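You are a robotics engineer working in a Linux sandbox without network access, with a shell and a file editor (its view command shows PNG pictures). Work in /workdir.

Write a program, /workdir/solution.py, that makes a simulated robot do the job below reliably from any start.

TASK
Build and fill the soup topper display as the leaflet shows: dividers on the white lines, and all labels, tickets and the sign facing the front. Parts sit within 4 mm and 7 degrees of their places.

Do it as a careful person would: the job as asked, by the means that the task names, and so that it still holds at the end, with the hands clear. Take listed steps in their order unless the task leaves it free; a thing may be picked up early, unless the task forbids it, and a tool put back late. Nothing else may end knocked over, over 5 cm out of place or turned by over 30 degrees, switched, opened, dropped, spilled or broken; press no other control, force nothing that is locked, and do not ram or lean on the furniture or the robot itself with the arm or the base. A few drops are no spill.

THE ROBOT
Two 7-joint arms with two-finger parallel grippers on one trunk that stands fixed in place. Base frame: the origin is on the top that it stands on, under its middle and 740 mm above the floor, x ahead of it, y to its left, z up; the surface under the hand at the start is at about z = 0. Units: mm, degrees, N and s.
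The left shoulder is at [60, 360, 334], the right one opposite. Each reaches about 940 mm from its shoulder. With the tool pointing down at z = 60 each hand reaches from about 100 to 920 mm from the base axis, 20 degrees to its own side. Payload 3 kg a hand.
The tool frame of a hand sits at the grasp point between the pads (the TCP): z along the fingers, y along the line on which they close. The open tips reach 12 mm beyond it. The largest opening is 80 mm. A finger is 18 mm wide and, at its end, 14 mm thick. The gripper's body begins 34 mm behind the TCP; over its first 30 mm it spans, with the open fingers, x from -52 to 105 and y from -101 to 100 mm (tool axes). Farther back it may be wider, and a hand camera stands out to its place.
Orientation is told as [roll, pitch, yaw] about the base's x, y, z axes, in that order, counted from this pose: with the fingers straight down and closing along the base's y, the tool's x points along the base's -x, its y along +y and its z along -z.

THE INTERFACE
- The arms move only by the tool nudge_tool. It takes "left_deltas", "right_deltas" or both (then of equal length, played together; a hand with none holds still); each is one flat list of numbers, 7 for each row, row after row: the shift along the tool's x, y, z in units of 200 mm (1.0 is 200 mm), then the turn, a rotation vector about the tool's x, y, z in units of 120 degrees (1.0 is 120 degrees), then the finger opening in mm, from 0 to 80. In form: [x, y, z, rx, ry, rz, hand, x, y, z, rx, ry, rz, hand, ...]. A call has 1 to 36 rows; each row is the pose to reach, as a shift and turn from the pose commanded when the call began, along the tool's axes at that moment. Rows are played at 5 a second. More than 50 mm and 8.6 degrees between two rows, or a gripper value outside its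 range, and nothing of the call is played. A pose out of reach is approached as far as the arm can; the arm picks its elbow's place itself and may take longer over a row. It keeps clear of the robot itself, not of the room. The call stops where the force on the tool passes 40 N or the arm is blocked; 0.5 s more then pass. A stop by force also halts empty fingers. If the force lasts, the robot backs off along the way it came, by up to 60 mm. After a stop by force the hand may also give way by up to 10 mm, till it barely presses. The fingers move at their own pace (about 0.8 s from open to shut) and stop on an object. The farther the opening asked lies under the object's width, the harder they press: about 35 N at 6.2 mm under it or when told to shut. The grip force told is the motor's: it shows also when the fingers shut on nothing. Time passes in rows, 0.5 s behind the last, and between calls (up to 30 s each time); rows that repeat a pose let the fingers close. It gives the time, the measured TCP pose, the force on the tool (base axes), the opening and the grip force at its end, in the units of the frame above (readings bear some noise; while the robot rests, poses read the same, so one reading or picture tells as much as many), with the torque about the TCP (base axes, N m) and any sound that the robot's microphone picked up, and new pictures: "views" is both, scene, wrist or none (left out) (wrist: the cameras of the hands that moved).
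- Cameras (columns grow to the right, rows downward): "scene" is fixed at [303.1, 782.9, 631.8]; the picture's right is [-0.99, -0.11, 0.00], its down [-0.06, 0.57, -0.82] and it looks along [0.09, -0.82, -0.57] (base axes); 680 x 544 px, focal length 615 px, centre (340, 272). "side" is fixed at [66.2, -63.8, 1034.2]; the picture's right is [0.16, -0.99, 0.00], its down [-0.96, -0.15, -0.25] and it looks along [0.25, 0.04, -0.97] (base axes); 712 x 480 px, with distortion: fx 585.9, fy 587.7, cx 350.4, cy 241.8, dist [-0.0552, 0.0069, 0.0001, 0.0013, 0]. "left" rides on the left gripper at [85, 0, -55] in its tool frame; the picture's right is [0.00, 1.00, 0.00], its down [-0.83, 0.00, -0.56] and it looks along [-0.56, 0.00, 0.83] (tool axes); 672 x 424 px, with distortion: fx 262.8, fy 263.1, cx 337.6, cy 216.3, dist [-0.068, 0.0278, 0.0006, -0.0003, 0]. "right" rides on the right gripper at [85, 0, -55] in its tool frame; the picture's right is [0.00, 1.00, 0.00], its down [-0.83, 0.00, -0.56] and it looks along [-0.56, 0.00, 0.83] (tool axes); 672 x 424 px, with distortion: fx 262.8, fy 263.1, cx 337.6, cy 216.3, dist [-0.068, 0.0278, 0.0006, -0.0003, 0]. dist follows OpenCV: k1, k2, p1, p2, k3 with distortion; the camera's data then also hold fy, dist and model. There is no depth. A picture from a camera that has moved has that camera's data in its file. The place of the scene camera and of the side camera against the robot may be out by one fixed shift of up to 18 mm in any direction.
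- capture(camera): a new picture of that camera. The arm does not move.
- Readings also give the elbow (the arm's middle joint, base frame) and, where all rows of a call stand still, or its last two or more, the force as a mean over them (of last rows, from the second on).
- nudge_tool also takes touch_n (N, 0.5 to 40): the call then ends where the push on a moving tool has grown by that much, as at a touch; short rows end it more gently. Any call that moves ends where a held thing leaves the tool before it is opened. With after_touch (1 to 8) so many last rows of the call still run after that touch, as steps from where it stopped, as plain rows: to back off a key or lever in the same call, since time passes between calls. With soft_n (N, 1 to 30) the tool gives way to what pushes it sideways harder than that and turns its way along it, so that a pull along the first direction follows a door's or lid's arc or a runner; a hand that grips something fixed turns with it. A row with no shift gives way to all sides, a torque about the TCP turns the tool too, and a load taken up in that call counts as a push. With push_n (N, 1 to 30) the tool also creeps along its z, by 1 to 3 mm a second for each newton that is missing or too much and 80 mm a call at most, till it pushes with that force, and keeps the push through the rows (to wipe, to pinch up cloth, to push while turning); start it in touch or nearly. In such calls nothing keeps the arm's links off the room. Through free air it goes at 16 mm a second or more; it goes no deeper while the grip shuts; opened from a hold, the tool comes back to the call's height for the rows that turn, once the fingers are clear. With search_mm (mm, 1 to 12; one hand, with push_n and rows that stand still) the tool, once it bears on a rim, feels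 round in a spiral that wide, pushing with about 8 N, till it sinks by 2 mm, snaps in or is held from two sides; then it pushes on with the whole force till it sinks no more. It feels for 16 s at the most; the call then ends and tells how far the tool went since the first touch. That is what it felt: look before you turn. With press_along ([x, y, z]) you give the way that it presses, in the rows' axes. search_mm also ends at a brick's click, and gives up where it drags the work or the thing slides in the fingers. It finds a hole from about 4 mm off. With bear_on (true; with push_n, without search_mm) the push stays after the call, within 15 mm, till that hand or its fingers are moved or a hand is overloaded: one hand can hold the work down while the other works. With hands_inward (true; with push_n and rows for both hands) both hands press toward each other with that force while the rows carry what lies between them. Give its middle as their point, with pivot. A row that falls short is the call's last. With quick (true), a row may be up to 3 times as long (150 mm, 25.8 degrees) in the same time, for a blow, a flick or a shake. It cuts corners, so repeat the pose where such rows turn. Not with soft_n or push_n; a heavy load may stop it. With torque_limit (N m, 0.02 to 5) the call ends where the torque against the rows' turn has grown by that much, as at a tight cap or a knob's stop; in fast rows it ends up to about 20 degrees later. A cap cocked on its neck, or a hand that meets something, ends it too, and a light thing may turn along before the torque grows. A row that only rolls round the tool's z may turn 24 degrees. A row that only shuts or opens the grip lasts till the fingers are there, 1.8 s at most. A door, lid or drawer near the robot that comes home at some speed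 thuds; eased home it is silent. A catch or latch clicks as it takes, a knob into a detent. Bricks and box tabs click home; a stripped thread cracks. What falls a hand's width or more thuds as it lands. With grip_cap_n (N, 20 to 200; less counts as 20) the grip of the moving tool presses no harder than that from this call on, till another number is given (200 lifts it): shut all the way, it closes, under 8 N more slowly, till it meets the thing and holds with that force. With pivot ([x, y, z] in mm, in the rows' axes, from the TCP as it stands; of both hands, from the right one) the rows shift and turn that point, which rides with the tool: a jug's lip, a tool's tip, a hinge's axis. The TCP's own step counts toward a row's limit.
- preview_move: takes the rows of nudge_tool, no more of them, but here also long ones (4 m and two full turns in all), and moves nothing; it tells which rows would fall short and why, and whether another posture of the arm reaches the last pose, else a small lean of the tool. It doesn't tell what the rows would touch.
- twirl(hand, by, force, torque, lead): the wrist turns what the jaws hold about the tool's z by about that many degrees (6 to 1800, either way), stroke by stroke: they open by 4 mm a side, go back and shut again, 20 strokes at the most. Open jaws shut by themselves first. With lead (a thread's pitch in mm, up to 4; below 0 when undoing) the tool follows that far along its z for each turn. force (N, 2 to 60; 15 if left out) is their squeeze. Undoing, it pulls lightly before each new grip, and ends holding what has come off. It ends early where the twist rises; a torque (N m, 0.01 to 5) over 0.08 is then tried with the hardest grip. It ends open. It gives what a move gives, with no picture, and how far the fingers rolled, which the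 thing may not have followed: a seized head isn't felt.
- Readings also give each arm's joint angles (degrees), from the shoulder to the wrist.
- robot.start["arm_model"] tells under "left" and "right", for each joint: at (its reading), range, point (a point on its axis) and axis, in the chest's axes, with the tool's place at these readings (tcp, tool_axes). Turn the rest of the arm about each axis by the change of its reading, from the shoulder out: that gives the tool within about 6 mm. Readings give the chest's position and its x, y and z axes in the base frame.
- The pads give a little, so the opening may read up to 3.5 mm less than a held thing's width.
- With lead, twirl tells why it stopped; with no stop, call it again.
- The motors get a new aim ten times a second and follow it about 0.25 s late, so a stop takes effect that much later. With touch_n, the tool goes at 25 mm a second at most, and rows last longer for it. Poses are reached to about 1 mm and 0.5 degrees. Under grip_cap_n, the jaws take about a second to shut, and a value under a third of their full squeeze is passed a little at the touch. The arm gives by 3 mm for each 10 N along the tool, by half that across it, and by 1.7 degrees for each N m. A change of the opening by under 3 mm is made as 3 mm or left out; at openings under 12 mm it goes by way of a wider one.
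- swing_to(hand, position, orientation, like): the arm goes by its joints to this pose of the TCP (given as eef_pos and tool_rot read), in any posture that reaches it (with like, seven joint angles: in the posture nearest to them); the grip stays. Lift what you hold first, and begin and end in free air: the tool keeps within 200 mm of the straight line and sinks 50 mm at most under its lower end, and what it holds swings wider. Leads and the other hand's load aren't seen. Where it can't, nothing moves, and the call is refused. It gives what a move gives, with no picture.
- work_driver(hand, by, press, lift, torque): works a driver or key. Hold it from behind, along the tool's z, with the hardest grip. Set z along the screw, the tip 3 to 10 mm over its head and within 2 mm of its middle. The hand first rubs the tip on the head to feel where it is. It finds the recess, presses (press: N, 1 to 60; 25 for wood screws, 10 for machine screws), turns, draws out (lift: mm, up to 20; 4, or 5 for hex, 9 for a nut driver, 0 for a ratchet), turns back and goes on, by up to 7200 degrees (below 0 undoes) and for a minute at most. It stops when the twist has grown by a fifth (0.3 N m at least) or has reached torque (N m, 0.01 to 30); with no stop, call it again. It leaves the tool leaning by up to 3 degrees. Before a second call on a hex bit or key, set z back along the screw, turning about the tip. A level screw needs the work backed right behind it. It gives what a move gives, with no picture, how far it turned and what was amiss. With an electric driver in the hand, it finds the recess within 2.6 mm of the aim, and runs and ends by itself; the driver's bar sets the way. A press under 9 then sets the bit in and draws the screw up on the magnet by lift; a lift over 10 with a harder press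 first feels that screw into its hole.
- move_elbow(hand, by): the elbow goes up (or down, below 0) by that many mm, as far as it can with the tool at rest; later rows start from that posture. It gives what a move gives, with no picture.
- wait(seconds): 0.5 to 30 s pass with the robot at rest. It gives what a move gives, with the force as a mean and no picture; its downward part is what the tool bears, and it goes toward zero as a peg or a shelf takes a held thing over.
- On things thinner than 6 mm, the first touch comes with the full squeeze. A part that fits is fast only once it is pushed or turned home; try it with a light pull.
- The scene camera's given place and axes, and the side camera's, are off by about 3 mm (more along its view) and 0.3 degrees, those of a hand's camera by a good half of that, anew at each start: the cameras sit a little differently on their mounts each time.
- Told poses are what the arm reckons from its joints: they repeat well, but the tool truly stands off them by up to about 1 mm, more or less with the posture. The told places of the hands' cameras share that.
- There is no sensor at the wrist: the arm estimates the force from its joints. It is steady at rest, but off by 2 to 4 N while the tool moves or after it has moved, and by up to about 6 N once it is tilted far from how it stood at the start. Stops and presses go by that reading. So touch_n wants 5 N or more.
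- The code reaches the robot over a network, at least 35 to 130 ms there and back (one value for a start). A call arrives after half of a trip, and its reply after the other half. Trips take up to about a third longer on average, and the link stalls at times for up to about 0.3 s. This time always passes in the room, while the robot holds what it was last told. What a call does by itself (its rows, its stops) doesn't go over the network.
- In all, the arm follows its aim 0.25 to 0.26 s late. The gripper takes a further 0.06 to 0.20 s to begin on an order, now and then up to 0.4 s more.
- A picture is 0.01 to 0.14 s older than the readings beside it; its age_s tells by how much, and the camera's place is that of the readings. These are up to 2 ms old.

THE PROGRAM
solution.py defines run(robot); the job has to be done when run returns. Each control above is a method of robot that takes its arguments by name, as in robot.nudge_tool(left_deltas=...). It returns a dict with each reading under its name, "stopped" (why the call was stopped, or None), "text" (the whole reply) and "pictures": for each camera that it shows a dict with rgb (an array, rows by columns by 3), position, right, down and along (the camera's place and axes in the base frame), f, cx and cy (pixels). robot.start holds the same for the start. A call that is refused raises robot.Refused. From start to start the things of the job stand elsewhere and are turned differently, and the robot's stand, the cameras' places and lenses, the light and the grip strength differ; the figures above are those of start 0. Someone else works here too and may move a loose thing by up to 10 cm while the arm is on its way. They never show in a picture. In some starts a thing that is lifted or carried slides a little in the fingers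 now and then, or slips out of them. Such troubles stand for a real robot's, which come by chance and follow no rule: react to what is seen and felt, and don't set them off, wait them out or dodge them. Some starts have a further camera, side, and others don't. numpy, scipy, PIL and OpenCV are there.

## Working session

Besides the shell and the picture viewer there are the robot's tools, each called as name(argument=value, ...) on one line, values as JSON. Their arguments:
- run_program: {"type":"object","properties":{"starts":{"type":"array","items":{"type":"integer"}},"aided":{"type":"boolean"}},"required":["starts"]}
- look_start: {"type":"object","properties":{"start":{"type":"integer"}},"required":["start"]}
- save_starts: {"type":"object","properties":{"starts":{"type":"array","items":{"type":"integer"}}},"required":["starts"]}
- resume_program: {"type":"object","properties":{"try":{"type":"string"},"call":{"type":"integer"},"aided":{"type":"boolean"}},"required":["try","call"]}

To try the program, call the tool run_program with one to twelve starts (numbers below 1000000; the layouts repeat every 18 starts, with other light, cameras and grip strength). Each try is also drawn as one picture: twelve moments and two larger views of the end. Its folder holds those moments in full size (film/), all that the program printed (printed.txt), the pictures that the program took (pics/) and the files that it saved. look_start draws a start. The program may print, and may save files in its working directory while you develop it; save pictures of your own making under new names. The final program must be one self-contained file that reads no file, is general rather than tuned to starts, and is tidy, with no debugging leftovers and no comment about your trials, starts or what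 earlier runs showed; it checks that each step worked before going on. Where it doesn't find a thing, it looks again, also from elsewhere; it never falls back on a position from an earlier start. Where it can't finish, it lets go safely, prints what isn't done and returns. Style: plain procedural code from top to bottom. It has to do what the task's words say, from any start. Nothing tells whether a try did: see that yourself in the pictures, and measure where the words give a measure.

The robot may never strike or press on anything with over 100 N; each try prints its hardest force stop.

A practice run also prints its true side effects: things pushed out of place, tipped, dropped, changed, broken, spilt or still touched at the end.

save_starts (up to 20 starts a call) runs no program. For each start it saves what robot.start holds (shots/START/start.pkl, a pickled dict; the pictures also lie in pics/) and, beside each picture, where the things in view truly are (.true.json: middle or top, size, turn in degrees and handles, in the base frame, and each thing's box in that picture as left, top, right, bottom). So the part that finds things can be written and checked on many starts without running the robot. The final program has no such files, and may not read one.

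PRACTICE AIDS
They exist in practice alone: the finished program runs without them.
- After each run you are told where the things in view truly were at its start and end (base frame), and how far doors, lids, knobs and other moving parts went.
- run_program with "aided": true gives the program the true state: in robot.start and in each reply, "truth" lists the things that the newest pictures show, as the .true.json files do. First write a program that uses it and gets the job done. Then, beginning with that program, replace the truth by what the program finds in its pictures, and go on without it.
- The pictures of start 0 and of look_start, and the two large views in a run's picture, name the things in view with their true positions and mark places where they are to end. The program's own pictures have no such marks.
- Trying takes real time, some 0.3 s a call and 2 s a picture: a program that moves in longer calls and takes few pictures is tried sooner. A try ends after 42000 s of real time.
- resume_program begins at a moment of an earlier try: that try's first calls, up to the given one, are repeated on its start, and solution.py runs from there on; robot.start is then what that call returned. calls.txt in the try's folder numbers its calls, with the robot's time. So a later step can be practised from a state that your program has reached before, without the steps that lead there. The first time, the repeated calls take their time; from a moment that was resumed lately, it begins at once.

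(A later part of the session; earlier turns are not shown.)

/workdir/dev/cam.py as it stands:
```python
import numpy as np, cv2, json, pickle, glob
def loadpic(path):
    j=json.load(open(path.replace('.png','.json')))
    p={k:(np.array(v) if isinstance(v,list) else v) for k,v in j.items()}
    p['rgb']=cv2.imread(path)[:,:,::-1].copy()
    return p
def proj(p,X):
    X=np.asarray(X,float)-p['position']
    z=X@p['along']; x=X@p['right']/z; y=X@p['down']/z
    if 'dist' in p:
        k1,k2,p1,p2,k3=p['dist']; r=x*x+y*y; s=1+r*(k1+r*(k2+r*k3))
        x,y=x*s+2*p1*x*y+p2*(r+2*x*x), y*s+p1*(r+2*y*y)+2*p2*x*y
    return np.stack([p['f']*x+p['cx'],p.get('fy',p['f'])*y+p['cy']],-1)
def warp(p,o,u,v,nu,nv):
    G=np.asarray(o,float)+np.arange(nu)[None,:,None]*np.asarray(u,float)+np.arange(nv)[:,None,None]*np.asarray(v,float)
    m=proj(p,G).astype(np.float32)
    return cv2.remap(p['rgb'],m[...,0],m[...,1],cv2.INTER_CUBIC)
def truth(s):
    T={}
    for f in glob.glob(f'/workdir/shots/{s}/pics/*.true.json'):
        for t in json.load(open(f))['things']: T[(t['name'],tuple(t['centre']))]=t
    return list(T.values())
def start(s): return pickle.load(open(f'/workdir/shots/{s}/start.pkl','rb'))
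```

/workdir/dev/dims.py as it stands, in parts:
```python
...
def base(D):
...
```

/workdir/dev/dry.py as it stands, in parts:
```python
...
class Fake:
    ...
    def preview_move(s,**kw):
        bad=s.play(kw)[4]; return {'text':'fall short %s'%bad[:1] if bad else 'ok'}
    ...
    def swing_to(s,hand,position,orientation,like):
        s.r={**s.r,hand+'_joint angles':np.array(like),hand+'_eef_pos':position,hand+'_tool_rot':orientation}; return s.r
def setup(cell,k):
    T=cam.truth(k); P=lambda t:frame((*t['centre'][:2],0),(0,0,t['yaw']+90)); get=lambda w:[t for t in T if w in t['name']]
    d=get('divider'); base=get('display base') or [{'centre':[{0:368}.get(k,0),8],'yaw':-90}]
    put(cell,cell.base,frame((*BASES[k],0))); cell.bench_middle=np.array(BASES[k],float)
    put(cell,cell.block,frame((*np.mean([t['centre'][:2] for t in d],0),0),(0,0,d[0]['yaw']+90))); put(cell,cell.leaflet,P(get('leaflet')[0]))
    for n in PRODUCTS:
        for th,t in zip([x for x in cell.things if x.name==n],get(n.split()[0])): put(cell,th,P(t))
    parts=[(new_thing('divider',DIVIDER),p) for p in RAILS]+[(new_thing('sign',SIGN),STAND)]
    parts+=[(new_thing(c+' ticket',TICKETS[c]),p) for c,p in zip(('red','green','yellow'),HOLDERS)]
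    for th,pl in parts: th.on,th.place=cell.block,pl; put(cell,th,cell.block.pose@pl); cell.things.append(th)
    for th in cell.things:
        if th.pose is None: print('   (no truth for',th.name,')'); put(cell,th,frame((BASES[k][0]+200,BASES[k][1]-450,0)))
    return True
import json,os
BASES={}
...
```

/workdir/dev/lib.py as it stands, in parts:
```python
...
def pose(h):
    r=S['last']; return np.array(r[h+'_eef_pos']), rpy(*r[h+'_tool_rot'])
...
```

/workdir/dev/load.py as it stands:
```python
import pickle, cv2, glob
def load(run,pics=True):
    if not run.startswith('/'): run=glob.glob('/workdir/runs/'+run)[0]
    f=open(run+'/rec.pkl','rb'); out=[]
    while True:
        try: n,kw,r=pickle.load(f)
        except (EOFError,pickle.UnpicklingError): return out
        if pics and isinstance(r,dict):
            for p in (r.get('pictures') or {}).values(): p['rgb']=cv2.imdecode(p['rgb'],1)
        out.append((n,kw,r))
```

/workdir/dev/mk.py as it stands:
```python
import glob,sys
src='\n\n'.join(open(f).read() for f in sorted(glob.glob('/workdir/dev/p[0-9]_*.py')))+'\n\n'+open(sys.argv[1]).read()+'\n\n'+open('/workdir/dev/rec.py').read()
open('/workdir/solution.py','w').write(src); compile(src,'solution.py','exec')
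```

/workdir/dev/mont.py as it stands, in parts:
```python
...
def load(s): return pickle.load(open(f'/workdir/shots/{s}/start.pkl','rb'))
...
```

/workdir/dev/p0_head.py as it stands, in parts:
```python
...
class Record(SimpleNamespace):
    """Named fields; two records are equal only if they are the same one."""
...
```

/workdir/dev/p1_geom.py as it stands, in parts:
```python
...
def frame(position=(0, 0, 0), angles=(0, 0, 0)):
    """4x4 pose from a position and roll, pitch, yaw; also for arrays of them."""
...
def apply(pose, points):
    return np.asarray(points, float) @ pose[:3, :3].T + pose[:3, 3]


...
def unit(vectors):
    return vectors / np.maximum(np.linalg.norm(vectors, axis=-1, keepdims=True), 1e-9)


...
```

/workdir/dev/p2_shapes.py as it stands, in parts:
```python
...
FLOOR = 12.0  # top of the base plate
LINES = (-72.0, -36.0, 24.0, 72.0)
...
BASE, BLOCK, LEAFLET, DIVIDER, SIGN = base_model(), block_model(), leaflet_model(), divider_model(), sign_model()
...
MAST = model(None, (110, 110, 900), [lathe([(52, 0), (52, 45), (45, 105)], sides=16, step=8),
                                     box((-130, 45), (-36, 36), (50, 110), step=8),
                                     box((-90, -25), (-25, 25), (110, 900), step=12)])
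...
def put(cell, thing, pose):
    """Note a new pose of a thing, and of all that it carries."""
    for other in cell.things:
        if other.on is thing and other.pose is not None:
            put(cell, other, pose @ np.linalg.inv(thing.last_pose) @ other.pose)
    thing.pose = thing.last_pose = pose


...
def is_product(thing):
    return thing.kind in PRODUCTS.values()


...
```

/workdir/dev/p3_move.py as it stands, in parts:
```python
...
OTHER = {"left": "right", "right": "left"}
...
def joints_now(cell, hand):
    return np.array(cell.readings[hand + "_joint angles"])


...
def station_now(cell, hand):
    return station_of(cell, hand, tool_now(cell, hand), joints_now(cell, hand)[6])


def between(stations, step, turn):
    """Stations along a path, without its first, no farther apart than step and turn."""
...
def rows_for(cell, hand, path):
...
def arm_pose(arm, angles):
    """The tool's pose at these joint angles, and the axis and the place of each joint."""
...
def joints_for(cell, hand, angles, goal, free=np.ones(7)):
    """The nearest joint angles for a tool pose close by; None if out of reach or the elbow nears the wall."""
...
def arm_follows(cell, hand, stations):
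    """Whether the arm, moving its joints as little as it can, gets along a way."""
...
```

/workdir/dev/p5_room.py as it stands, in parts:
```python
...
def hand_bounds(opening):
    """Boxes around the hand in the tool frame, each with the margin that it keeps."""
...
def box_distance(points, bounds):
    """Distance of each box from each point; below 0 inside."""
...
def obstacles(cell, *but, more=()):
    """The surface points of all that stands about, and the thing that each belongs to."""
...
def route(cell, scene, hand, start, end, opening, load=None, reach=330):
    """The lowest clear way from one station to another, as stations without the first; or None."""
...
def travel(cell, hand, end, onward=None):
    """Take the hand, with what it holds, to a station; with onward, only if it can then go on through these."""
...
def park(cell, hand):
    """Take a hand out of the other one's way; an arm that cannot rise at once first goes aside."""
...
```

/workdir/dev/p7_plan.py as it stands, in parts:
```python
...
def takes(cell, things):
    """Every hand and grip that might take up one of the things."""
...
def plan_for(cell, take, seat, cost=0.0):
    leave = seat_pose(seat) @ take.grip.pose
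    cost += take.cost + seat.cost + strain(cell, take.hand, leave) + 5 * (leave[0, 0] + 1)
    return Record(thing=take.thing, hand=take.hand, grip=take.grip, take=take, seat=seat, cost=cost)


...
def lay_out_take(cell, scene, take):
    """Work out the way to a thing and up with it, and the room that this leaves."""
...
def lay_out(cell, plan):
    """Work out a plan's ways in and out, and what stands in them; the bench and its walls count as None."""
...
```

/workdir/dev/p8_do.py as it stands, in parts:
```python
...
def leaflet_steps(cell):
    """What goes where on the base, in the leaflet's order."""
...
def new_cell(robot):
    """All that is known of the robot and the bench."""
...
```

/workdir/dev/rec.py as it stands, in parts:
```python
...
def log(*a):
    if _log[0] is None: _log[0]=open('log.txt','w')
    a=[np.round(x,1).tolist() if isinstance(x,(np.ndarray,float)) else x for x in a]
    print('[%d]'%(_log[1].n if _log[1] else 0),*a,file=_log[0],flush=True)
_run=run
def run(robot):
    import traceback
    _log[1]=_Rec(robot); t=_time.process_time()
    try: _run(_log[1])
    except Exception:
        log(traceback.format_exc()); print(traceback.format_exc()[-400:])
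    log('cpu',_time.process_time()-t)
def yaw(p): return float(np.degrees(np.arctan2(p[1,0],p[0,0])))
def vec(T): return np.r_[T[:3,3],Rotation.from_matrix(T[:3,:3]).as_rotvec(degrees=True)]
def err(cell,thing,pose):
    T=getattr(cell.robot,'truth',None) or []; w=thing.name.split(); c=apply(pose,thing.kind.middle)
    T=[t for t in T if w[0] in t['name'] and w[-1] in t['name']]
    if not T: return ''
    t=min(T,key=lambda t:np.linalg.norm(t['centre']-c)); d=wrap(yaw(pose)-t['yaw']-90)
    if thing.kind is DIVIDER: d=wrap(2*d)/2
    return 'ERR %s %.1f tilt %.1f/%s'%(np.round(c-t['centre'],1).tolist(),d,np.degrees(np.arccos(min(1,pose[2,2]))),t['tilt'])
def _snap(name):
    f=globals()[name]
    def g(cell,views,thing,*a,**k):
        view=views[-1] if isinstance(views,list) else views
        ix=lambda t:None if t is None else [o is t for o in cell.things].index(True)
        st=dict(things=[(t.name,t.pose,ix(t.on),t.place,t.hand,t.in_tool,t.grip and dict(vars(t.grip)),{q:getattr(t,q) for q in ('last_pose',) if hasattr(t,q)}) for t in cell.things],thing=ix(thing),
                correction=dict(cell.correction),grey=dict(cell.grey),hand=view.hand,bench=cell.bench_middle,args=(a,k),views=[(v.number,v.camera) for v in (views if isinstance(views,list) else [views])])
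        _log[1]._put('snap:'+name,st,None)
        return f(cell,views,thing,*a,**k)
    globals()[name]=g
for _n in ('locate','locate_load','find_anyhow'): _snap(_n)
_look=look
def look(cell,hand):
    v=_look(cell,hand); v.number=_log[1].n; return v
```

```bash
cd /workdir/dev && cat > t45.py <<'E'
exec(open('t43.py').read().split('seen=set()')[0])
def feats(o,q):
    h=o['hand']; T,a,p=arm_pose(Record(**o['arms'][h]),q); a=a*1; a[0::2]*=np.sign(a[0,2]); B=arm_pose(Record(**o['arms'][OTHER[h]]),o['other']); S=B[2][0]; ax=B[1][1]
    seg=lambda P:np.linalg.norm((P-np.c_[np.tile(S[:2],(len(P),1)),np.clip(P[:,2],0,200)]),axis=1).min()
    w=p[4]-S; j7=np.linspace(apply(T,(0,0,-260)),apply(T,(0,0,-110)),8)
    return dict(wrist=np.linalg.norm(w),along=w@ax,j7=np.linalg.norm(j7-S,axis=1).min(),side=w@a[5],tcp=seg(T[None,:3,3]),flange=seg(apply(T,[(0,0,-100)])),cam=seg(apply(T,[(85,0,-55)])),end=seg(apply(T,[(0,90,-70),(0,-90,-70)])))
seen=set(); print('wrist along j7 side tcp flange cam end')
for o in D:
    if o['why'] and 'meet' in o['why'] and o['ok'] and o['short'][1]<5 and o['run'][:3]!='017':
        c=[x for x in o['qs'] if x[0]==o['row']]; k,q,rest=min(c,key=lambda x:abs(x[2]-o['short'][0])); T=arm_pose(Record(**o['arms'][o['hand']]),q)[0]
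        key=(o['why'],*np.int32(T[:3,3]/15),*np.int32(q[5:]/20))
        if key in seen: continue
        seen.add(key); print(o['why'][-4:],o['run'][1:3]+o['run'][9:],o['n'],int(o['other'][0]),*[int(v) for v in feats(o,q).values()],end=' | ' if len(seen)%2 else '\n')
F=[feats(o,q) for o in D for k,q,_ in o['qs'][::2] if o['row'] is None or k<o['row']]
print(); print({k:np.int32(np.sort([f[k] for f in F])[[0,10,30]]).tolist() for k in F[0]})
E
OMP_NUM_THREADS=1 python3 t45.py
```

```text
wrist along j7 side tcp flange cam end
 arm 118 99 -23 216 -177 181 -181 258 228 160 246 |  arm 118 104 -23 217 -177 182 -181 258 228 160 246
 arm 118 114 -23 237 -199 200 -196 267 242 169 262 | body 1212 210 22 186 33 175 173 175 175 99 168
body 1212 212 22 201 11 214 200 175 192 108 179 | body 128 113 29 206 5 192 -192 192 193 196 105
body 128 114 29 234 -28 204 -201 206 205 213 115 | body 128 115 29 197 45 206 -195 193 198 192 112
body 128 116 29 209 6 192 -192 192 192 110 197 | body 128 157 29 219 -11 205 -205 206 205 225 115
body 128 158 29 208 32 214 -206 205 206 218 115 | body 128 160 29 219 36 214 -211 205 206 222 115
body 128 181 29 242 -53 206 -201 206 207 233 118 | body 128 182 29 226 -9 205 -205 206 205 225 115
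body 128 183 29 255 -95 203 -181 193 197 228 110 | body 128 185 29 278 -134 222 -191 194 204 235 118
body 128 187 29 282 -164 247 -240 194 211 237 126 | body 128 193 29 248 -50 206 -196 206 207 212 118
body 128 197 29 265 -88 203 -164 193 197 194 110 | body 163 133 -19 272 -196 282 -258 136 200 107 189
 arm 163 139 -48 249 -249 212 -205 212 214 296 213 |  arm 163 141 -48 253 -251 224 -224 196 220 288 213
 arm 163 144 -48 250 -245 216 -214 170 213 268 203 |  arm 163 145 -48 238 -232 237 -228 136 185 236 180
 arm 166 256 -65 260 -208 193 -149 219 221 156 177 |  arm 1814 45 -18 203 -153 192 -191 228 215 301 216
 arm 1814 51 -18 199 -139 197 -193 232 219 304 214 |  arm 1814 74 -18 221 -189 163 -144 203 186 277 209
body 1814 297 11 179 -26 189 -177 152 167 98 141 | body 1814 299 11 206 -29 224 -206 150 180 104 150
 arm 1814 301 11 176 -35 175 -170 175 177 104 161 | body 1814 305 11 234 -30 261 -230 150 194 114 161
body 1814 337 11 256 -87 275 -241 127 190 97 184 |  arm 1814 359 11 184 -81 144 -141 144 145 229 158
body 1814 361 11 201 -88 171 -169 131 149 224 159 | body 1814 363 11 224 -93 209 -209 136 170 234 174
body 1814 371 11 244 -95 243 -238 127 177 227 176 |  arm 1814 395 11 206 -89 209 -201 136 169 234 174
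body 1814 397 11 241 -78 274 -212 126 190 97 185 | body 1814 398 11 228 -87 247 -226 126 176 227 176
 arm 1814 405 -49 253 -249 232 -231 232 235 316 237 |  arm 1814 407 -49 258 -254 239 -238 211 234 303 231
 arm 1814 409 -49 236 -233 205 -203 158 203 257 197 | body 1814 412 -49 232 -219 241 -228 126 176 227 176
 arm 183 519 -45 280 -266 204 -119 180 191 247 130 | body 183 521 -45 304 -280 218 -58 164 186 236 128
body 183 549 -45 323 -307 247 151 163 196 236 137 | body 183 555 -45 301 -273 218 -87 164 186 236 128
body 183 563 -45 296 -224 247 -223 159 191 231 130 |  arm 183 572 -45 186 -165 249 -20 159 202 230 139

{'wrist': [167, 193, 202], 'along': [-935, -901, -855], 'j7': [144, 154, 160], 'side': [-835, -815, -802], 'tcp': [126, 133, 135], 'flange': [145, 166, 176], 'cam': [97, 106, 116], 'end': [124, 126, 140]}
```

```bash
cd /workdir/dev && cat > t46.py <<'E'
from off import *
import pickle,collections
D=pickle.load(open('/workdir/dev/prev.pkl','rb'))
def balls(T,a,p):
    up,fore=unit(p[2]-p[0]),a[4]*np.sign(a[4]@(p[4]-p[3]))
    B={'sh+':(p[0]+74*a[1],55),'sh-':(p[0]-74*a[1],55),'sh':(p[0],55),'c1':(p[0]-(0,0,60),55),'c2':(p[0]-(0,0,120),55),'c3':(p[0]-(0,0,180),55),'cb':(p[0]-(0,0,60)-49*a[1],55),'cb2':(p[0]-(0,0,120)-25*a[1],55),'u1':(p[0]+100*up,55),'u2':(p[0]+200*up,55),
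       'el+':(p[3]+56*a[3],55),'el-':(p[3]-56*a[3],55),'f1':(p[4]-300*fore,58),'f2':(p[4]-220*fore,55),'f3':(p[4]-140*fore+65*a[5],45),'f4':(p[4]-70*fore+80*a[5],45),'w+':(p[4]+78*a[5],52),'w':(p[4],52)}
    return list(B),np.array([b[0] for b in B.values()]),np.array([b[1] for b in B.values()])
t=np.radians(np.arange(0,360,15)); c=np.c_[np.cos(t),np.sin(t)]
FOOT=np.vstack([np.c_[c*np.c_[np.where(c[:,0]<0,154+(60-154)*s,72+(58-72)*s),np.full(24,95+(58-95)*s)],np.full(24,140*s)] for s in np.linspace(0,1,20)])
def dists(o,q):
    h=o['hand']; A=arm_pose(Record(**o['arms'][h]),q); B=arm_pose(Record(**o['arms'][OTHER[h]]),o['other'])
    na,ca,ra=balls(*A); nb,cb,rb=balls(*B); d=cdist(ca[8:],cb)-ra[8:,None]-rb; i,j=np.unravel_index(d.argmin(),d.shape); out={na[8+i]+'/'+nb[j]:d.min()}
    hb=hand_bounds(20); d=box_distance(apply(np.linalg.inv(A[0]),cb),hb)-rb; i,j=np.unravel_index(d.argmin(),d.shape); out['H%d/%s'%(i,nb[j])]=d.min()
    d=box_distance(apply(np.linalg.inv(A[0]),FOOT+(*B[2][0][:2],0)),hb); out['H%d/foot'%d.min(1).argmin()]=d.min()
    d=cdist(ca[8:],MAST.cloud).min(1)-ra[8:]; out[na[8+d.argmin()]+'/mast']=d.min()
    return sorted(out.items(),key=lambda x:x[1])
if __name__=='__main__':
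  seen=set()
  for o in D:
    if o['why'] and 'meet' in o['why'] and o['ok'] and o['short'][1]<5 and o['run'][:3]!='017':
        cc=[x for x in o['qs'] if x[0]==o['row']]; k,q,rest=min(cc,key=lambda x:abs(x[2]-o['short'][0])); T=arm_pose(Record(**o['arms'][o['hand']]),q)[0]
        key=(o['why'],*np.int32(T[:3,3]/15),*np.int32(q[5:]/20))
        if key in seen: continue
        seen.add(key); print(o['why'][-4:],o['run'][1:3]+o['run'][9:],o['n'],*['%s %d'%x for x in dists(o,q)[:2]],end=' | ' if len(seen)%3 else '\n')
  F=collections.defaultdict(list)
  for o in D:
    W=[x for k,q,_ in o['qs'] if (o['row'] is None or k<o['row']) for x in dists(o,q)[:1]]
    if W: w=min(W,key=lambda x:x[1]); F[w[0]].append(int(w[1]))
  print(); print({k:sorted(v)[:4] for k,v in F.items() if min(v)<30})
E
OMP_NUM_THREADS=1 python3 t46.py
```

```text
 arm 118 99 w+/sh- -13 H6/sh- 36 |  arm 118 104 w+/sh- -12 H6/sh- 36 |  arm 118 114 w+/sh- 4 H6/sh- 52
body 1212 210 H3/c3 11 H3/foot 13 | body 1212 212 H3/c3 19 H3/foot 19 | body 128 113 w+/sh 30 H0/foot 32
body 128 114 H0/foot 45 H1/c2 48 | body 128 115 w+/sh 14 H0/foot 33 | body 128 116 H3/foot 21 H3/c3 24
body 128 157 w+/sh 42 H0/foot 46 | body 128 158 w+/sh 25 H0/foot 46 | body 128 160 w+/sh 38 H0/foot 47
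body 128 181 H0/foot 47 H1/c2 48 | body 128 182 H0/foot 47 H1/c2 49 | body 128 183 H0/foot 34 H0/c3 36
body 128 185 H0/foot 37 H0/c3 39 | body 128 187 H0/foot 38 H0/c3 45 | body 128 193 H0/foot 47 H1/c2 48
body 128 197 H0/foot 34 H0/c3 36 | body 163 133 H3/c3 25 H3/foot 33 |  arm 163 139 w+/sh- 11 H6/sh- 40
 arm 163 141 w+/sh- 10 H6/sh- 54 |  arm 163 144 w+/sh- 13 H2/cb 48 |  arm 163 145 w+/sh- -14 H2/cb2 51
 arm 166 256 H5/sh- -21 w+/sh- 81 |  arm 1814 45 w+/sh- -29 el+/mast 49 |  arm 1814 51 w+/sh- -26 el+/mast 49
 arm 1814 74 w+/sh- 3 H6/sh- 12 | body 1814 297 w+/cb -6 H3/c3 12 | body 1814 299 w+/c1 14 H3/c3 17
 arm 1814 301 w+/sh- -5 H3/c2 15 | body 1814 305 H3/c3 26 H3/foot 27 | body 1814 337 H3/c3 16 H3/foot 27
 arm 1814 359 w+/sh- -12 H6/cb 32 | body 1814 361 w+/sh- -1 H2/foot 30 | body 1814 363 w+/sh- 21 H2/foot 46
body 1814 371 w+/cb 40 H2/foot 44 |  arm 1814 395 w+/sh- 5 H2/foot 46 | body 1814 397 H3/c3 16 H3/foot 28
body 1814 398 w+/cb 28 H2/foot 42 |  arm 1814 405 w+/sh- 4 H6/sh- 55 |  arm 1814 407 w+/sh- 10 H6/sh- 62
 arm 1814 409 w+/sh- 0 H2/cb 36 | body 1814 412 w+/sh- -20 H2/foot 44 |  arm 183 519 H6/sh- 3 H0/foot 45
body 183 521 H5/cb 24 H0/foot 33 | body 183 549 H0/foot 34 H5/cb2 44 | body 183 555 H5/cb 24 H0/foot 33
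body 183 563 H0/foot 25 H5/cb2 40 |  arm 183 572 w+/sh- 13 H0/foot 41 | 
{'w+/sh-': [-52, -52, -32, -32], 'el+/mast': [-24, 19, 24, 32], 'H6/sh-': [-1, 0, 0, 0], 'w+/mast': [13, 38, 53, 54], 'H3/c2': [11, 25, 49], 'H3/c3': [19, 19, 19, 19], 'H5/c2': [28], 'H6/sh+': [8], 'f3/mast': [-9, -8, -7, 125], 'w+/sh': [-4, -4, 12, 27], 'w+/c1': [28], 'H3/c1': [27], 'f1/mast': [-27, 63], 'H5/sh-': [-4, 0, 3, 5], 'H3/sh-': [9, 23, 42, 43], 'H3/cb2': [4, 4, 4, 4], 'H5/cb': [19, 24, 24, 24], 'H3/cb': [22, 38]}
```

```bash
cd /workdir/dev && python3 - <<'E'
import dry,json,cam
src=open('dry.py').read(); setup=src[src.index('def setup'):src.index('import json,os')].replace('cam.truth(k)','TR[k]')
TR={k:[{q:t[q] for q in('name','centre','yaw')} for t in cam.truth(k)] for k in range(18)}
open('x_probe.py','w').write('TR=%r\nBASES=%r\n'%(TR,dry.BASES)+setup+'''
def run(robot):
    cell=new_cell(robot); c=[t['centre'] for t in robot.start['truth'] if 'green price' in t['name']][0]
    k=min(TR,key=lambda k:np.linalg.norm(np.subtract([t['centre'] for t in TR[k] if 'green price' in t['name']][0],c))); setup(cell,k)
    cell.things=[t for t in cell.things if not is_product(t)]
    for t,y in zip([t for t in cell.things if t.kind is DIVIDER],LINES): t.on,t.place=cell.base,frame((0,y,FLOOR)); put(cell,t,cell.base.pose@t.place)
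    steps=leaflet_steps(cell); home=cell.block.pose.copy(); park(cell,'left'); travel(cell,'right',(450,-100,300,0,0,0))
    for q1 in (None,20,55):
        if q1 is not None:
            arm=cell.arm['left']; q=joints_now(cell,'left'); tool=arm_pose(arm,q)[0]; e=np.eye(7)[0]
            while q is not None and q[0]<q1: last=q; q=joints_for(cell,'left',q+2*e,tool,1-e)
            try: cell.readings=robot.swing_to(hand='left',position=cell.readings['left_eef_pos'],orientation=cell.readings['left_tool_rot'],like=(last if q is None else q).tolist())
            except robot.Refused: pass
        log('PARK',np.int32(joints_now(cell,'left')),np.array(cell.readings['left_elbow']))
        for shift in (0,40):
            out=unit((home[:2,3]-(60,360))+(100,0)); put(cell,cell.block,frame((*out*shift,0))@home)
            for t in cell.things:
                if 'ticket' in t.name:
                    seat=[s for s in steps if s.name==t.name][0].seats[0]; res=[]
                    for take in takes(cell,[t]):
                        scene=obstacles(cell,t); lay_out_take(cell,scene,take)
                        if take.hand=='right' and take.rooms.min()>-1:
                            way=route(cell,scene,'right',station_now(cell,'right'),take.stations[0],take.grip.width+take.grip.spare)
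                            if way is None: continue
                            st=way+take.stations[1:]; f=arm_follows(cell,'right',st)
                            text=robot.preview_move(**rows_for(cell,'right',between([station_now(cell,'right'),*st],400.,60.)))['text']
                            plan=plan_for(cell,take,seat); lay_out(cell,plan)
                            res.append('%s%d/%d%s%s%s'%('e' if take.grip.width>9 else 'f',90*round(take.stations[2][5]/90),round(take.stations[2][4]),'' if f else '?','*' if not plan.blockers and plan.cost<np.inf else '',':OK' if 'fall short' not in text else ':body' if 'body' in text else ':arm' if 'other arm' in text else ':j'))
                    log('  ',shift,t.name[0],' '.join(res))
''')
E
cd .. && python3 dev/mk.py dev/x_probe.py
```

```text
(no output)
```

run_program(starts=[14,15,3,17], aided=true)

```text
start 14: the program ran to its end; ended at 36 s after 247 calls; force stops 0; side effects: none; picture: runs/019_start14/film.png
truly, at the start (base frame, mm): lane divider middle [297.0, 364.0, 29.0], turned -109.0 degrees; lane divider middle [284.0, 325.0, 29.0], turned -109.0 degrees; lane divider middle [270.0, 285.0, 29.0], turned -109.0 degrees; lane divider middle [257.0, 245.0, 29.0], turned -109.0 degrees; header sign middle [372.0, 272.0, 83.0], turned -109.0 degrees; herb salt carton middle [279.0, -108.0, 31.0], turned 36.0 degrees; herb salt carton middle [317.0, -211.0, 31.0], turned -108.0 degrees; green price ticket middle [184.0, 336.0, 30.0], turned -109.0 degrees; crouton carton middle [417.0, -246.0, 46.0], turned 167.0 degrees; crouton carton middle [405.0, -369.0, 46.0], turned -119.0 degrees; yellow price ticket middle [204.0, 396.0, 30.0], turned -109.0 degrees; chili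 oil bottle middle [359.0, -138.0, 53.0], turned 32.0 degrees; chili oil bottle middle [218.0, -217.0, 53.0], turned -35.0 degrees; red price ticket middle [164.0, 276.0, 30.0], turned -109.0 degrees; leaflet middle [619.0, 91.0, 133.0], turned -87.0 degrees; display base middle [368.0, 58.0, 20.0], turned -90.0 degrees
truly, at the end (base frame, mm): lane divider middle [297.0, 364.0, 29.0], turned -109.0 degrees; lane divider middle [284.0, 325.0, 29.0], turned -109.0 degrees; lane divider middle [270.0, 285.0, 29.0], turned -109.0 degrees; lane divider middle [257.0, 245.0, 29.0], turned -109.0 degrees; header sign middle [372.0, 272.0, 83.0], turned -109.0 degrees; herb salt carton middle [279.0, -108.0, 31.0], turned 36.0 degrees; herb salt carton middle [317.0, -211.0, 31.0], turned -108.0 degrees; green price ticket middle [184.0, 336.0, 30.0], turned -109.0 degrees; crouton carton middle [417.0, -246.0, 46.0], turned 167.0 degrees; crouton carton middle [405.0, -369.0, 46.0], turned -119.0 degrees; yellow price ticket middle [204.0, 396.0, 30.0], turned -109.0 degrees; chili oil bottle middle [359.0, -138.0, 53.0], turned 32.0 degrees; chili oil bottle middle [218.0, -217.0, 53.0], turned -35.0 degrees; red price ticket middle [164.0, 276.0, 30.0], turned -109.0 degrees; leaflet middle [619.0, 91.0, 133.0], turned -87.0 degrees; display base middle [368.0, 58.0, 20.0], turned -90.0 degrees

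start 15: the program ran to its end; ended at 50 s after 295 calls; force stops 0; side effects: none; picture: runs/019_start15/film.png
truly, at the start (base frame, mm): lane divider middle [185.0, 230.0, 29.0], turned -88.0 degrees; lane divider middle [186.0, 188.0, 29.0], turned -88.0 degrees; lane divider middle [188.0, 146.0, 29.0], turned -88.0 degrees; lane divider middle [189.0, 104.0, 29.0], turned -88.0 degrees; header sign middle [287.0, 171.0, 83.0], turned -88.0 degrees; herb salt carton middle [402.0, -366.0, 31.0], turned -86.0 degrees; herb salt carton middle [223.0, -401.0, 31.0], turned 121.0 degrees; green price ticket middle [89.0, 164.0, 30.0], turned -88.0 degrees; crouton carton middle [79.0, -106.0, 46.0], turned -136.0 degrees; crouton carton middle [81.0, -238.0, 46.0], turned -12.0 degrees; yellow price ticket middle [87.0, 227.0, 30.0], turned -88.0 degrees; chili oil bottle middle [186.0, -252.0, 53.0], turned 149.0 degrees; chili oil bottle middle [346.0, -243.0, 53.0], turned -119.0 degrees; red price ticket middle [91.0, 101.0, 30.0], turned -88.0 degrees; leaflet middle [510.0, 25.0, 133.0], turned -97.0 degrees; display base middle [268.0, -42.0, 20.0], turned -90.0 degrees
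truly, at the end (base frame, mm): lane divider middle [185.0, 230.0, 29.0], turned -88.0 degrees; lane divider middle [186.0, 188.0, 29.0], turned -88.0 degrees; lane divider middle [188.0, 146.0, 29.0], turned -88.0 degrees; lane divider middle [189.0, 104.0, 29.0], turned -88.0 degrees; header sign middle [287.0, 171.0, 83.0], turned -88.0 degrees; herb salt carton middle [402.0, -366.0, 31.0], turned -86.0 degrees; herb salt carton middle [223.0, -401.0, 31.0], turned 121.0 degrees; green price ticket middle [89.0, 164.0, 30.0], turned -88.0 degrees; crouton carton middle [79.0, -106.0, 46.0], turned -136.0 degrees; crouton carton middle [81.0, -238.0, 46.0], turned -12.0 degrees; yellow price ticket middle [87.0, 227.0, 30.0], turned -88.0 degrees; chili oil bottle middle [186.0, -252.0, 53.0], turned 149.0 degrees; chili oil bottle middle [346.0, -243.0, 53.0], turned -119.0 degrees; red price ticket middle [91.0, 101.0, 30.0], turned -88.0 degrees; leaflet middle [510.0, 25.0, 133.0], turned -97.0 degrees; display base middle [268.0, -42.0, 20.0], turned -90.0 degrees

start 3: the program ran to its end; ended at 60 s after 391 calls; force stops 0; side effects: none; picture: runs/019_start3/film.png
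truly, at the start (base frame, mm): lane divider middle [286.0, 307.0, 29.0], turned -97.0 degrees; lane divider middle [281.0, 265.0, 29.0], turned -97.0 degrees; lane divider middle [277.0, 224.0, 29.0], turned -97.0 degrees; lane divider middle [272.0, 182.0, 29.0], turned -97.0 degrees; header sign middle [379.0, 233.0, 83.0], turned -97.0 degrees; herb salt carton middle [201.0, 103.0, 31.0], turned -92.0 degrees; herb salt carton middle [276.0, -152.0, 31.0], turned -47.0 degrees; green price ticket middle [182.0, 256.0, 30.0], turned -97.0 degrees; crouton carton middle [244.0, -11.0, 46.0], turned -135.0 degrees; crouton carton middle [578.0, -325.0, 46.0], turned -1.0 degrees; yellow price ticket middle [189.0, 318.0, 30.0], turned -97.0 degrees; chili oil bottle middle [470.0, -189.0, 53.0], turned -67.0 degrees; chili oil bottle middle [408.0, -356.0, 53.0], turned 51.0 degrees; red price ticket middle [174.0, 193.0, 30.0], turned -97.0 degrees; leaflet middle [652.0, 128.0, 133.0], turned -89.0 degrees; display base middle [418.0, 8.0, 20.0], turned -90.0 degrees
truly, at the end (base frame, mm): lane divider middle [286.0, 307.0, 29.0], turned -97.0 degrees; lane divider middle [281.0, 265.0, 29.0], turned -97.0 degrees; lane divider middle [277.0, 224.0, 29.0], turned -97.0 degrees; lane divider middle [272.0, 182.0, 29.0], turned -97.0 degrees; header sign middle [379.0, 233.0, 83.0], turned -97.0 degrees; herb salt carton middle [201.0, 103.0, 31.0], turned -92.0 degrees; herb salt carton middle [276.0, -152.0, 31.0], turned -47.0 degrees; green price ticket middle [182.0, 256.0, 30.0], turned -97.0 degrees; crouton carton middle [244.0, -11.0, 46.0], turned -135.0 degrees; crouton carton middle [578.0, -325.0, 46.0], turned -1.0 degrees; yellow price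 ticket middle [189.0, 318.0, 30.0], turned -97.0 degrees; chili oil bottle middle [470.0, -189.0, 53.0], turned -67.0 degrees; chili oil bottle middle [408.0, -356.0, 53.0], turned 51.0 degrees; red price ticket middle [174.0, 193.0, 30.0], turned -97.0 degrees; display base middle [418.0, 8.0, 20.0], turned -90.0 degrees; leaflet middle [652.0, 128.0, 133.0], turned -89.0 degrees

start 17: the program ran to its end; ended at 75 s after 389 calls; force stops 0; side effects: none; picture: runs/019_start17/film.png
truly, at the start (base frame, mm): lane divider middle [329.0, 345.0, 29.0], turned -107.0 degrees; lane divider middle [317.0, 305.0, 29.0], turned -107.0 degrees; lane divider middle [304.0, 265.0, 29.0], turned -107.0 degrees; lane divider middle [291.0, 225.0, 29.0], turned -107.0 degrees; header sign middle [406.0, 255.0, 83.0], turned -107.0 degrees; herb salt carton middle [211.0, -99.0, 31.0], turned 65.0 degrees; herb salt carton middle [283.0, -77.0, 31.0], turned 64.0 degrees; green price ticket middle [217.0, 315.0, 30.0], turned -107.0 degrees; crouton carton middle [327.0, -438.0, 46.0], turned 119.0 degrees; crouton carton middle [345.0, -188.0, 46.0], turned -163.0 degrees; yellow price ticket middle [236.0, 375.0, 30.0], turned -107.0 degrees; chili oil bottle middle [283.0, 23.0, 53.0], turned 9.0 degrees; chili oil bottle middle [394.0, -303.0, 53.0], turned -99.0 degrees; red price ticket middle [198.0, 255.0, 30.0], turned -107.0 degrees; leaflet middle [652.0, -125.0, 133.0], turned -84.0 degrees; display base middle [418.0, 8.0, 20.0], turned -90.0 degrees
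truly, at the end (base frame, mm): lane divider middle [329.0, 345.0, 29.0], turned -107.0 degrees; lane divider middle [317.0, 305.0, 29.0], turned -107.0 degrees; lane divider middle [304.0, 265.0, 29.0], turned -107.0 degrees; lane divider middle [291.0, 225.0, 29.0], turned -107.0 degrees; header sign middle [406.0, 255.0, 83.0], turned -107.0 degrees; herb salt carton middle [211.0, -99.0, 31.0], turned 65.0 degrees; herb salt carton middle [283.0, -77.0, 31.0], turned 64.0 degrees; green price ticket middle [217.0, 315.0, 30.0], turned -107.0 degrees; crouton carton middle [327.0, -438.0, 46.0], turned 119.0 degrees; crouton carton middle [345.0, -188.0, 46.0], turned -163.0 degrees; yellow price ticket middle [236.0, 375.0, 30.0], turned -107.0 degrees; chili oil bottle middle [283.0, 23.0, 53.0], turned 9.0 degrees; chili oil bottle middle [394.0, -303.0, 53.0], turned -99.0 degrees; red price ticket middle [198.0, 255.0, 30.0], turned -107.0 degrees; leaflet middle [652.0, -125.0, 133.0], turned -84.0 degrees; display base middle [418.0, 8.0, 20.0], turned -90.0 degrees
```

```bash
cd /workdir && for s in 14 15 3 17; do echo == $s; python3 - runs/019_start$s/log.txt <<'E'
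import sys
for l in open(sys.argv[1]):
    w=l.split()
    if 'PARK' in l: print(' '.join(w[1:]).replace(', ',','))
    elif len(w)>2 and w[1] in('0','40'):
        print('  ',w[1],w[2],' '.join(x.replace(':OK','').replace('*','!') for x in w[3:] if x.endswith('OK')),'| no:',' '.join(x.replace('*','') for x in w[3:] if '*' in x and not x.endswith('OK'))[:40])
    elif 'Error' in l: print(l[:200])
E
done | cut -c1-170
```

```text
== 14
PARK [-14,-31,-30,130,-15,77,3] [-50.9,375.1,641.1]
   0 r e180/-30 | no: f270/50:body
   0 g  | no: e180/0:arm e180/-10:arm
   0 y e180/-20! e0/40! e180/-30! | no: e180/0:arm e0/0:arm e0/10:arm e0/20:body
   40 r e180/0! e180/-10! e0/30 e180/-20 e0/40 e180/-30 | no: f90/0:body f270/0:body f90/10:body f270/
   40 g e180/-10! e0/30! e180/-20 e0/40 e180/-30 | no: f90/0:arm f270/0:body f270/10:body f90/-
   40 y e0/10! e180/-10! e0/20! e0/30! e180/-20! e0/40! e180/-30! | no: f270/20:body f270/30:body f270/10:body f
PARK [18,-49,-50,128,-36,88,22] [-115.1,487.0,577.9]
   0 r e180/-30 | no: f270/50:body
   0 g  | no: e180/0:body e180/-10:body
   0 y e180/-10! e180/-20! e0/40! e180/-30! | no: e180/0:arm e0/0:arm e0/10:arm e0/20:body
   40 r e180/0! e180/-10! e0/30 e180/-20 e0/40 e180/-30 | no: f90/0:body f270/0:body f90/10:body f270/
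   40 g e180/0! e180/-10! e0/30! e180/-20 e0/40 e180/-30 | no: f90/0:body f270/0:body f270/10:body f90/
   40 y e180/0! e0/10! e180/-10! e0/20! e0/30! e180/-20! e0/40! e180/-30! | no: f270/20:body f270/30:body f270/10:body f
PARK [45,-78,-51,124,-56,112,41] [-106.0,617.9,446.0]
   0 r e180/-30 | no: f270/50:body
   0 g  | no: e180/0:arm e180/-10:body
   0 y e180/-10! e180/-20! e0/40! e180/-30! | no: e180/0:arm e0/0:arm e0/10:arm e0/20:body
   40 r e180/0! e180/-10! e0/30 e180/-20 e0/40 e180/-30 | no: f90/0:body f270/0:body f90/10:body f270/
   40 g e180/0! e180/-10! e0/30! e180/-20 e0/40 e180/-30 | no: f90/0:body f270/0:body f270/10:body f90/
   40 y e180/0! e0/10! e180/-10! e0/20! e0/30! e180/-20! e0/40! e180/-30! | no: f270/20:body f270/30:body f270/10:body f
== 15
PARK [0,-36,-39,130,-22,80,10] [-80.2,412.1,625.0]
   0 r f90/0! f90/10! f90/-10! e0/0! e0/10! e0/20! e0/30 e0/40 | no: f270/0:body f270/10:body f90/20:arm f270
   0 g f90/0! f90/-10! f90/-20 f90/-30? e0/40 | no: f270/0:body f90/10:arm f270/10:body f270
   0 y  | no: f90/0:arm f90/-10:arm
   40 r f90/0 f90/10! f90/20! e0/0! e0/10! e0/20! e0/30 e0/40 | no: f270/-10:body f90/30:arm e180/0:body e18
   40 g f90/0! f90/10! f90/-10! f90/-20 e0/0! f90/-30? e0/10! e0/-10! e0/20! e0/30! e0/40 | no: f270/0:body f270/10:body f270/-10:body e
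   40 y f90/-10! | no: f90/0:arm f270/10:body f270/20:body f270
PARK [18,-49,-50,128,-35,88,21] [-116.2,485.8,579.1]
   0 r f90/0! f90/10! f90/-10! e0/0! e0/10! e0/20! e0/30 e0/40 | no: f270/0:body f270/10:body f90/20:arm f270
   0 g f90/0! f90/-10! f90/-20 f90/-30? e0/40 | no: f270/0:body f90/10:arm f270/10:body f270
   0 y  | no: f90/0:arm f90/-10:body
   40 r f90/0 f90/10! f90/20! f90/30! e0/0! e0/10! e0/20! e0/30 e0/40 | no: f270/-10:body e180/0:body e180/10:body e
   40 g f90/0! f90/10! f90/-10! f90/-20 e0/0! f90/-30? e0/10! e0/-10! e0/20! e0/30! e0/40 | no: f270/0:body f270/10:body f270/-10:body e
   40 y f90/0! f90/-10! | no: f270/10:body f270/20:body f270/30:body e
PARK [27,-58,-52,127,-43,95,28] [-126.1,531.9,540.0]
   0 r f90/0! f90/10! f90/-10! f90/20! e0/0! e0/10! e0/20! e0/30 e0/40 | no: f270/0:body f270/10:body f270/-10:body e
   0 g f90/0! f90/10! f90/-10! f90/-20 f90/-30? e0/40 | no: f270/0:body f270/10:body f270/-10:body e
   0 y  | no: f90/0:arm f90/-10:body
   40 r f90/0 f90/10! f90/20! f90/30! e0/0! e0/10! e0/20! e0/30 e0/40 | no: f270/-10:body e180/0:body e180/10:body e
   40 g f90/0! f90/10! f90/-10! f90/20 f90/-20 e0/0! f90/-30? e0/10! e0/-10! e0/20! e0/30! e0/40 | no: f270/0:body f270/10:body f270/-10:body e
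   40 y f90/0! f90/-10! | no: f270/10:body f270/20:body f270/30:body e
== 3
PARK [-18,-30,-26,130,-13,77,1] [-42.9,365.1,643.9]
   0 r f90/0! f90/-10! f90/-20! e0/0 e180/0 f90/-30? e0/10 e180/-10 e0/20 f90/-40? e0/30 e0/40 e180/-20 e180/-30 | no: f90/10:arm e180/20:arm e0/-20?:arm
   0 g e180/-10! f90/-40?! e0/30! e0/40 e180/-20 e180/-30 | no: f90/-10:body f90/-20:body e0/0:arm e180/
   0 y e180/-30! | no: e180/0:arm e180/-10:arm e180/-20:body e0
   40 r f90/0! f90/10! f90/-10! f90/20 f90/-20! e0/0! e180/0! f270/50? f90/-30? e0/10 e180/10! e0/-10! e180/-10 e0/20 f90/-40? e0/30 e0/40 e180/-20 e180/-30 | no: f270/0:
   40 g f90/0! f90/-10! f90/-20! e0/0! e180/0! f90/-30! e0/10! e180/-10! e0/20! f90/-40?! e0/30! e0/40 e180/-20 e180/-30 | no: f90/10:arm f90/20:arm f270/-20:body f90/
   40 y e180/0! e180/-10! e0/30! e180/-20! e0/40! e180/-30! | no: f90/0:body f90/-10:body f90/10:arm f270/
PARK [18,-49,-50,128,-35,88,21] [-114.1,486.0,579.8]
   0 r f90/0! f90/10! f90/-10! f90/-20! e0/0 e180/0 f90/-30? e0/10 e180/10 e0/-10 e180/-10 e0/20 f90/-40? e0/30 e0/40 e180/-20 e180/-30 | no: e180/20:arm e0/-20?:arm
   0 g e180/0! e180/-10! f90/-40?! e0/30! e0/40 e180/-20 e180/-30 | no: f90/-10:body f90/-20:body e0/0:body f90/
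   0 y e180/-30! | no: e180/0:body e180/-10:body e180/-20:body 
   40 r f90/0! f90/10! f90/-10! f90/20 f90/30 f90/-20! e0/0! e180/0! f270/50? f90/-30? e0/10 e180/10! e0/-10! e180/-10 e0/20 e180/20! f90/-40? e0/30 e0/-20! e0/40 e180/-2
   40 g f90/0! f90/-10! f90/-20! e0/0! e180/0! f90/-30! e0/10! e180/10! e180/-10! e0/20! f90/-40?! e0/30! e0/40 e180/-20 e180/-30 | no: f90/10:body f90/20:body f270/-20:b
   40 y e180/0! e180/10! e180/-10! e0/30! e180/-20! e0/40! e180/-30! | no: f90/0:body f90/-10:body f90/10:body f270
PARK [45,-79,-51,125,-56,113,41] [-105.0,619.1,445.1]
   0 r f90/0! f90/10! f90/-10! f90/-20! e0/0 e180/0 f90/-30? e0/10 e180/10 e0/-10 e180/-10 e0/20 f90/-40? e0/30 e0/40 e180/-20 e180/-30 | no: e180/20:body e0/-20?:body
   0 g e180/0! e180/-10! f90/-40?! e0/30! e0/40 e180/-20 e180/-30 | no: f90/-10:body f90/-20:body e0/0:body f90/
   0 y e180/-30! | no: e180/0:body e180/-10:body e180/-20:body 
   40 r f90/0! f90/10! f90/-10! f90/20 f90/30 f90/-20! e0/0! e180/0! f270/50? f90/-30? e0/10 e180/10! e0/-10! e180/-10 e0/20 e180/20! f90/-40? e0/30 e180/30! e0/-20! e0/4
   40 g f90/0! f90/-10! f90/-20! e0/0! e180/0! f90/-30! e0/10! e180/10! e180/-10! e0/20! f90/-40?! e0/30! e0/40 e180/-20 e180/-30 | no: f90/10:body f90/20:body f270/-20:b
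   40 y e180/0! e180/10! e180/-10! e0/30! e180/-20! e0/40! e180/-30! | no: f90/0:body f90/-10:body f90/10:body f270
== 17
PARK [-22,-29,-23,130,-11,76,0] [-35.1,355.9,646.0]
   0 r e180/0! e180/-10! e0/30! e180/-20 e0/40! e180/-30 | no: f90/0:body f270/0:body f90/10:body f270/
   0 g e180/-10! e0/30! e180/-20 e0/40 e180/-30 | no: e180/0:arm e0/20:body f90/-40:body
   0 y e180/-10! e0/20! e0/30! e180/-20! e0/40! e180/-30! | no: f90/0:arm f90/-10:arm e0/0:arm e180/0:ar
   40 r f90/0! f90/10! f90/-10! f90/-20! f270/50? e0/0! e180/0! f90/-30 e0/10! e180/-10! e0/20! f90/-40? e0/30! e180/-20 e0/40! e180/-30 | no: f270/0:body f270/10:body f2
   40 g e180/0! f90/-30! e0/10! e180/-10! e0/20! f90/-40?! e0/30! e180/-20 e0/40 e180/-30 | no: f90/0:body f90/-10:body f90/10:arm f90/-
   40 y f90/0! f90/-10! e180/0! e0/10! e180/-10! e0/20! e0/30! e180/-20! e0/40! e180/-30! | no: e0/0:arm e180/10:arm e0/-10:arm
PARK [18,-49,-50,128,-35,88,21] [-115.0,485.0,580.4]
   0 r e180/0! e180/-10! e0/30! e180/-20 e0/40! e180/-30 | no: f90/0:body f270/0:body f270/10:body f90/
   0 g e180/0! e180/-10! e0/30! e180/-20 e0/40 e180/-30 | no: e0/20:body f90/-40:body
   0 y e180/0! e180/-10! e0/20! e0/30! e180/-20! e0/40! e180/-30! | no: f90/0:body f90/-10:body e0/0:arm e0/10:b
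   40 r f90/0! f90/10! f90/-10! f90/-20! f270/50? e0/0! e180/0! f90/-30 e0/10! e180/10! e0/20! e180/-10! f90/-40? e0/30! e180/-20 e0/40! e180/-30 | no: f270/0:body f270/1
   40 g e180/0! f90/20! f90/-30! e0/10! e180/10! e180/-10! e0/20! f90/-40?! e0/30! e180/-20 e0/40 e180/-30 | no: f90/0:body f90/-10:body f90/10:body f90/
   40 y f90/0! f90/-10! e0/0! e180/0! e0/10! e180/10! e180/-10! e0/20! e0/30! e180/-20! e0/40! e180/-30! | no: e0/-10:arm
PARK [38,-70,-52,126,-51,105,36] [-120.0,587.0,485.0]
   0 r e180/0! e180/-10! e0/30! e180/-20 e0/40! e180/-30 | no: f90/0:body f270/0:body f270/10:body f90/
   0 g e180/0! e180/-10! e0/30! e180/-20 e0/40 e180/-30 | no: e0/20:body f90/-40:body
   0 y e180/0! e180/-10! e0/20! e0/30! e180/-20! e0/40! e180/-30! | no: f90/0:body f90/-10:arm e0/0:body e0/10:b
   40 r f90/0! f90/10! f90/-10! f90/-20! f270/50? e0/0! e180/0! f90/-30 e0/10! e180/10! e0/20! e180/-10! f90/-40? e0/30! e180/-20 e0/40! e180/-30 | no: f270/0:body f270/1
   40 g e180/0! f90/20! f90/-30! e0/10! e180/10! e180/-10! e0/20! f90/-40?! e0/30! e180/-20 e0/40 e180/-30 | no: f90/0:body f90/-10:body f90/10:body f90/
   40 y f90/0! f90/-10! e0/0! e180/0! e0/10! e180/10! e180/-10! e0/20! e0/30! e180/-20! e0/40! e180/-30! | no: e0/-10:arm
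```

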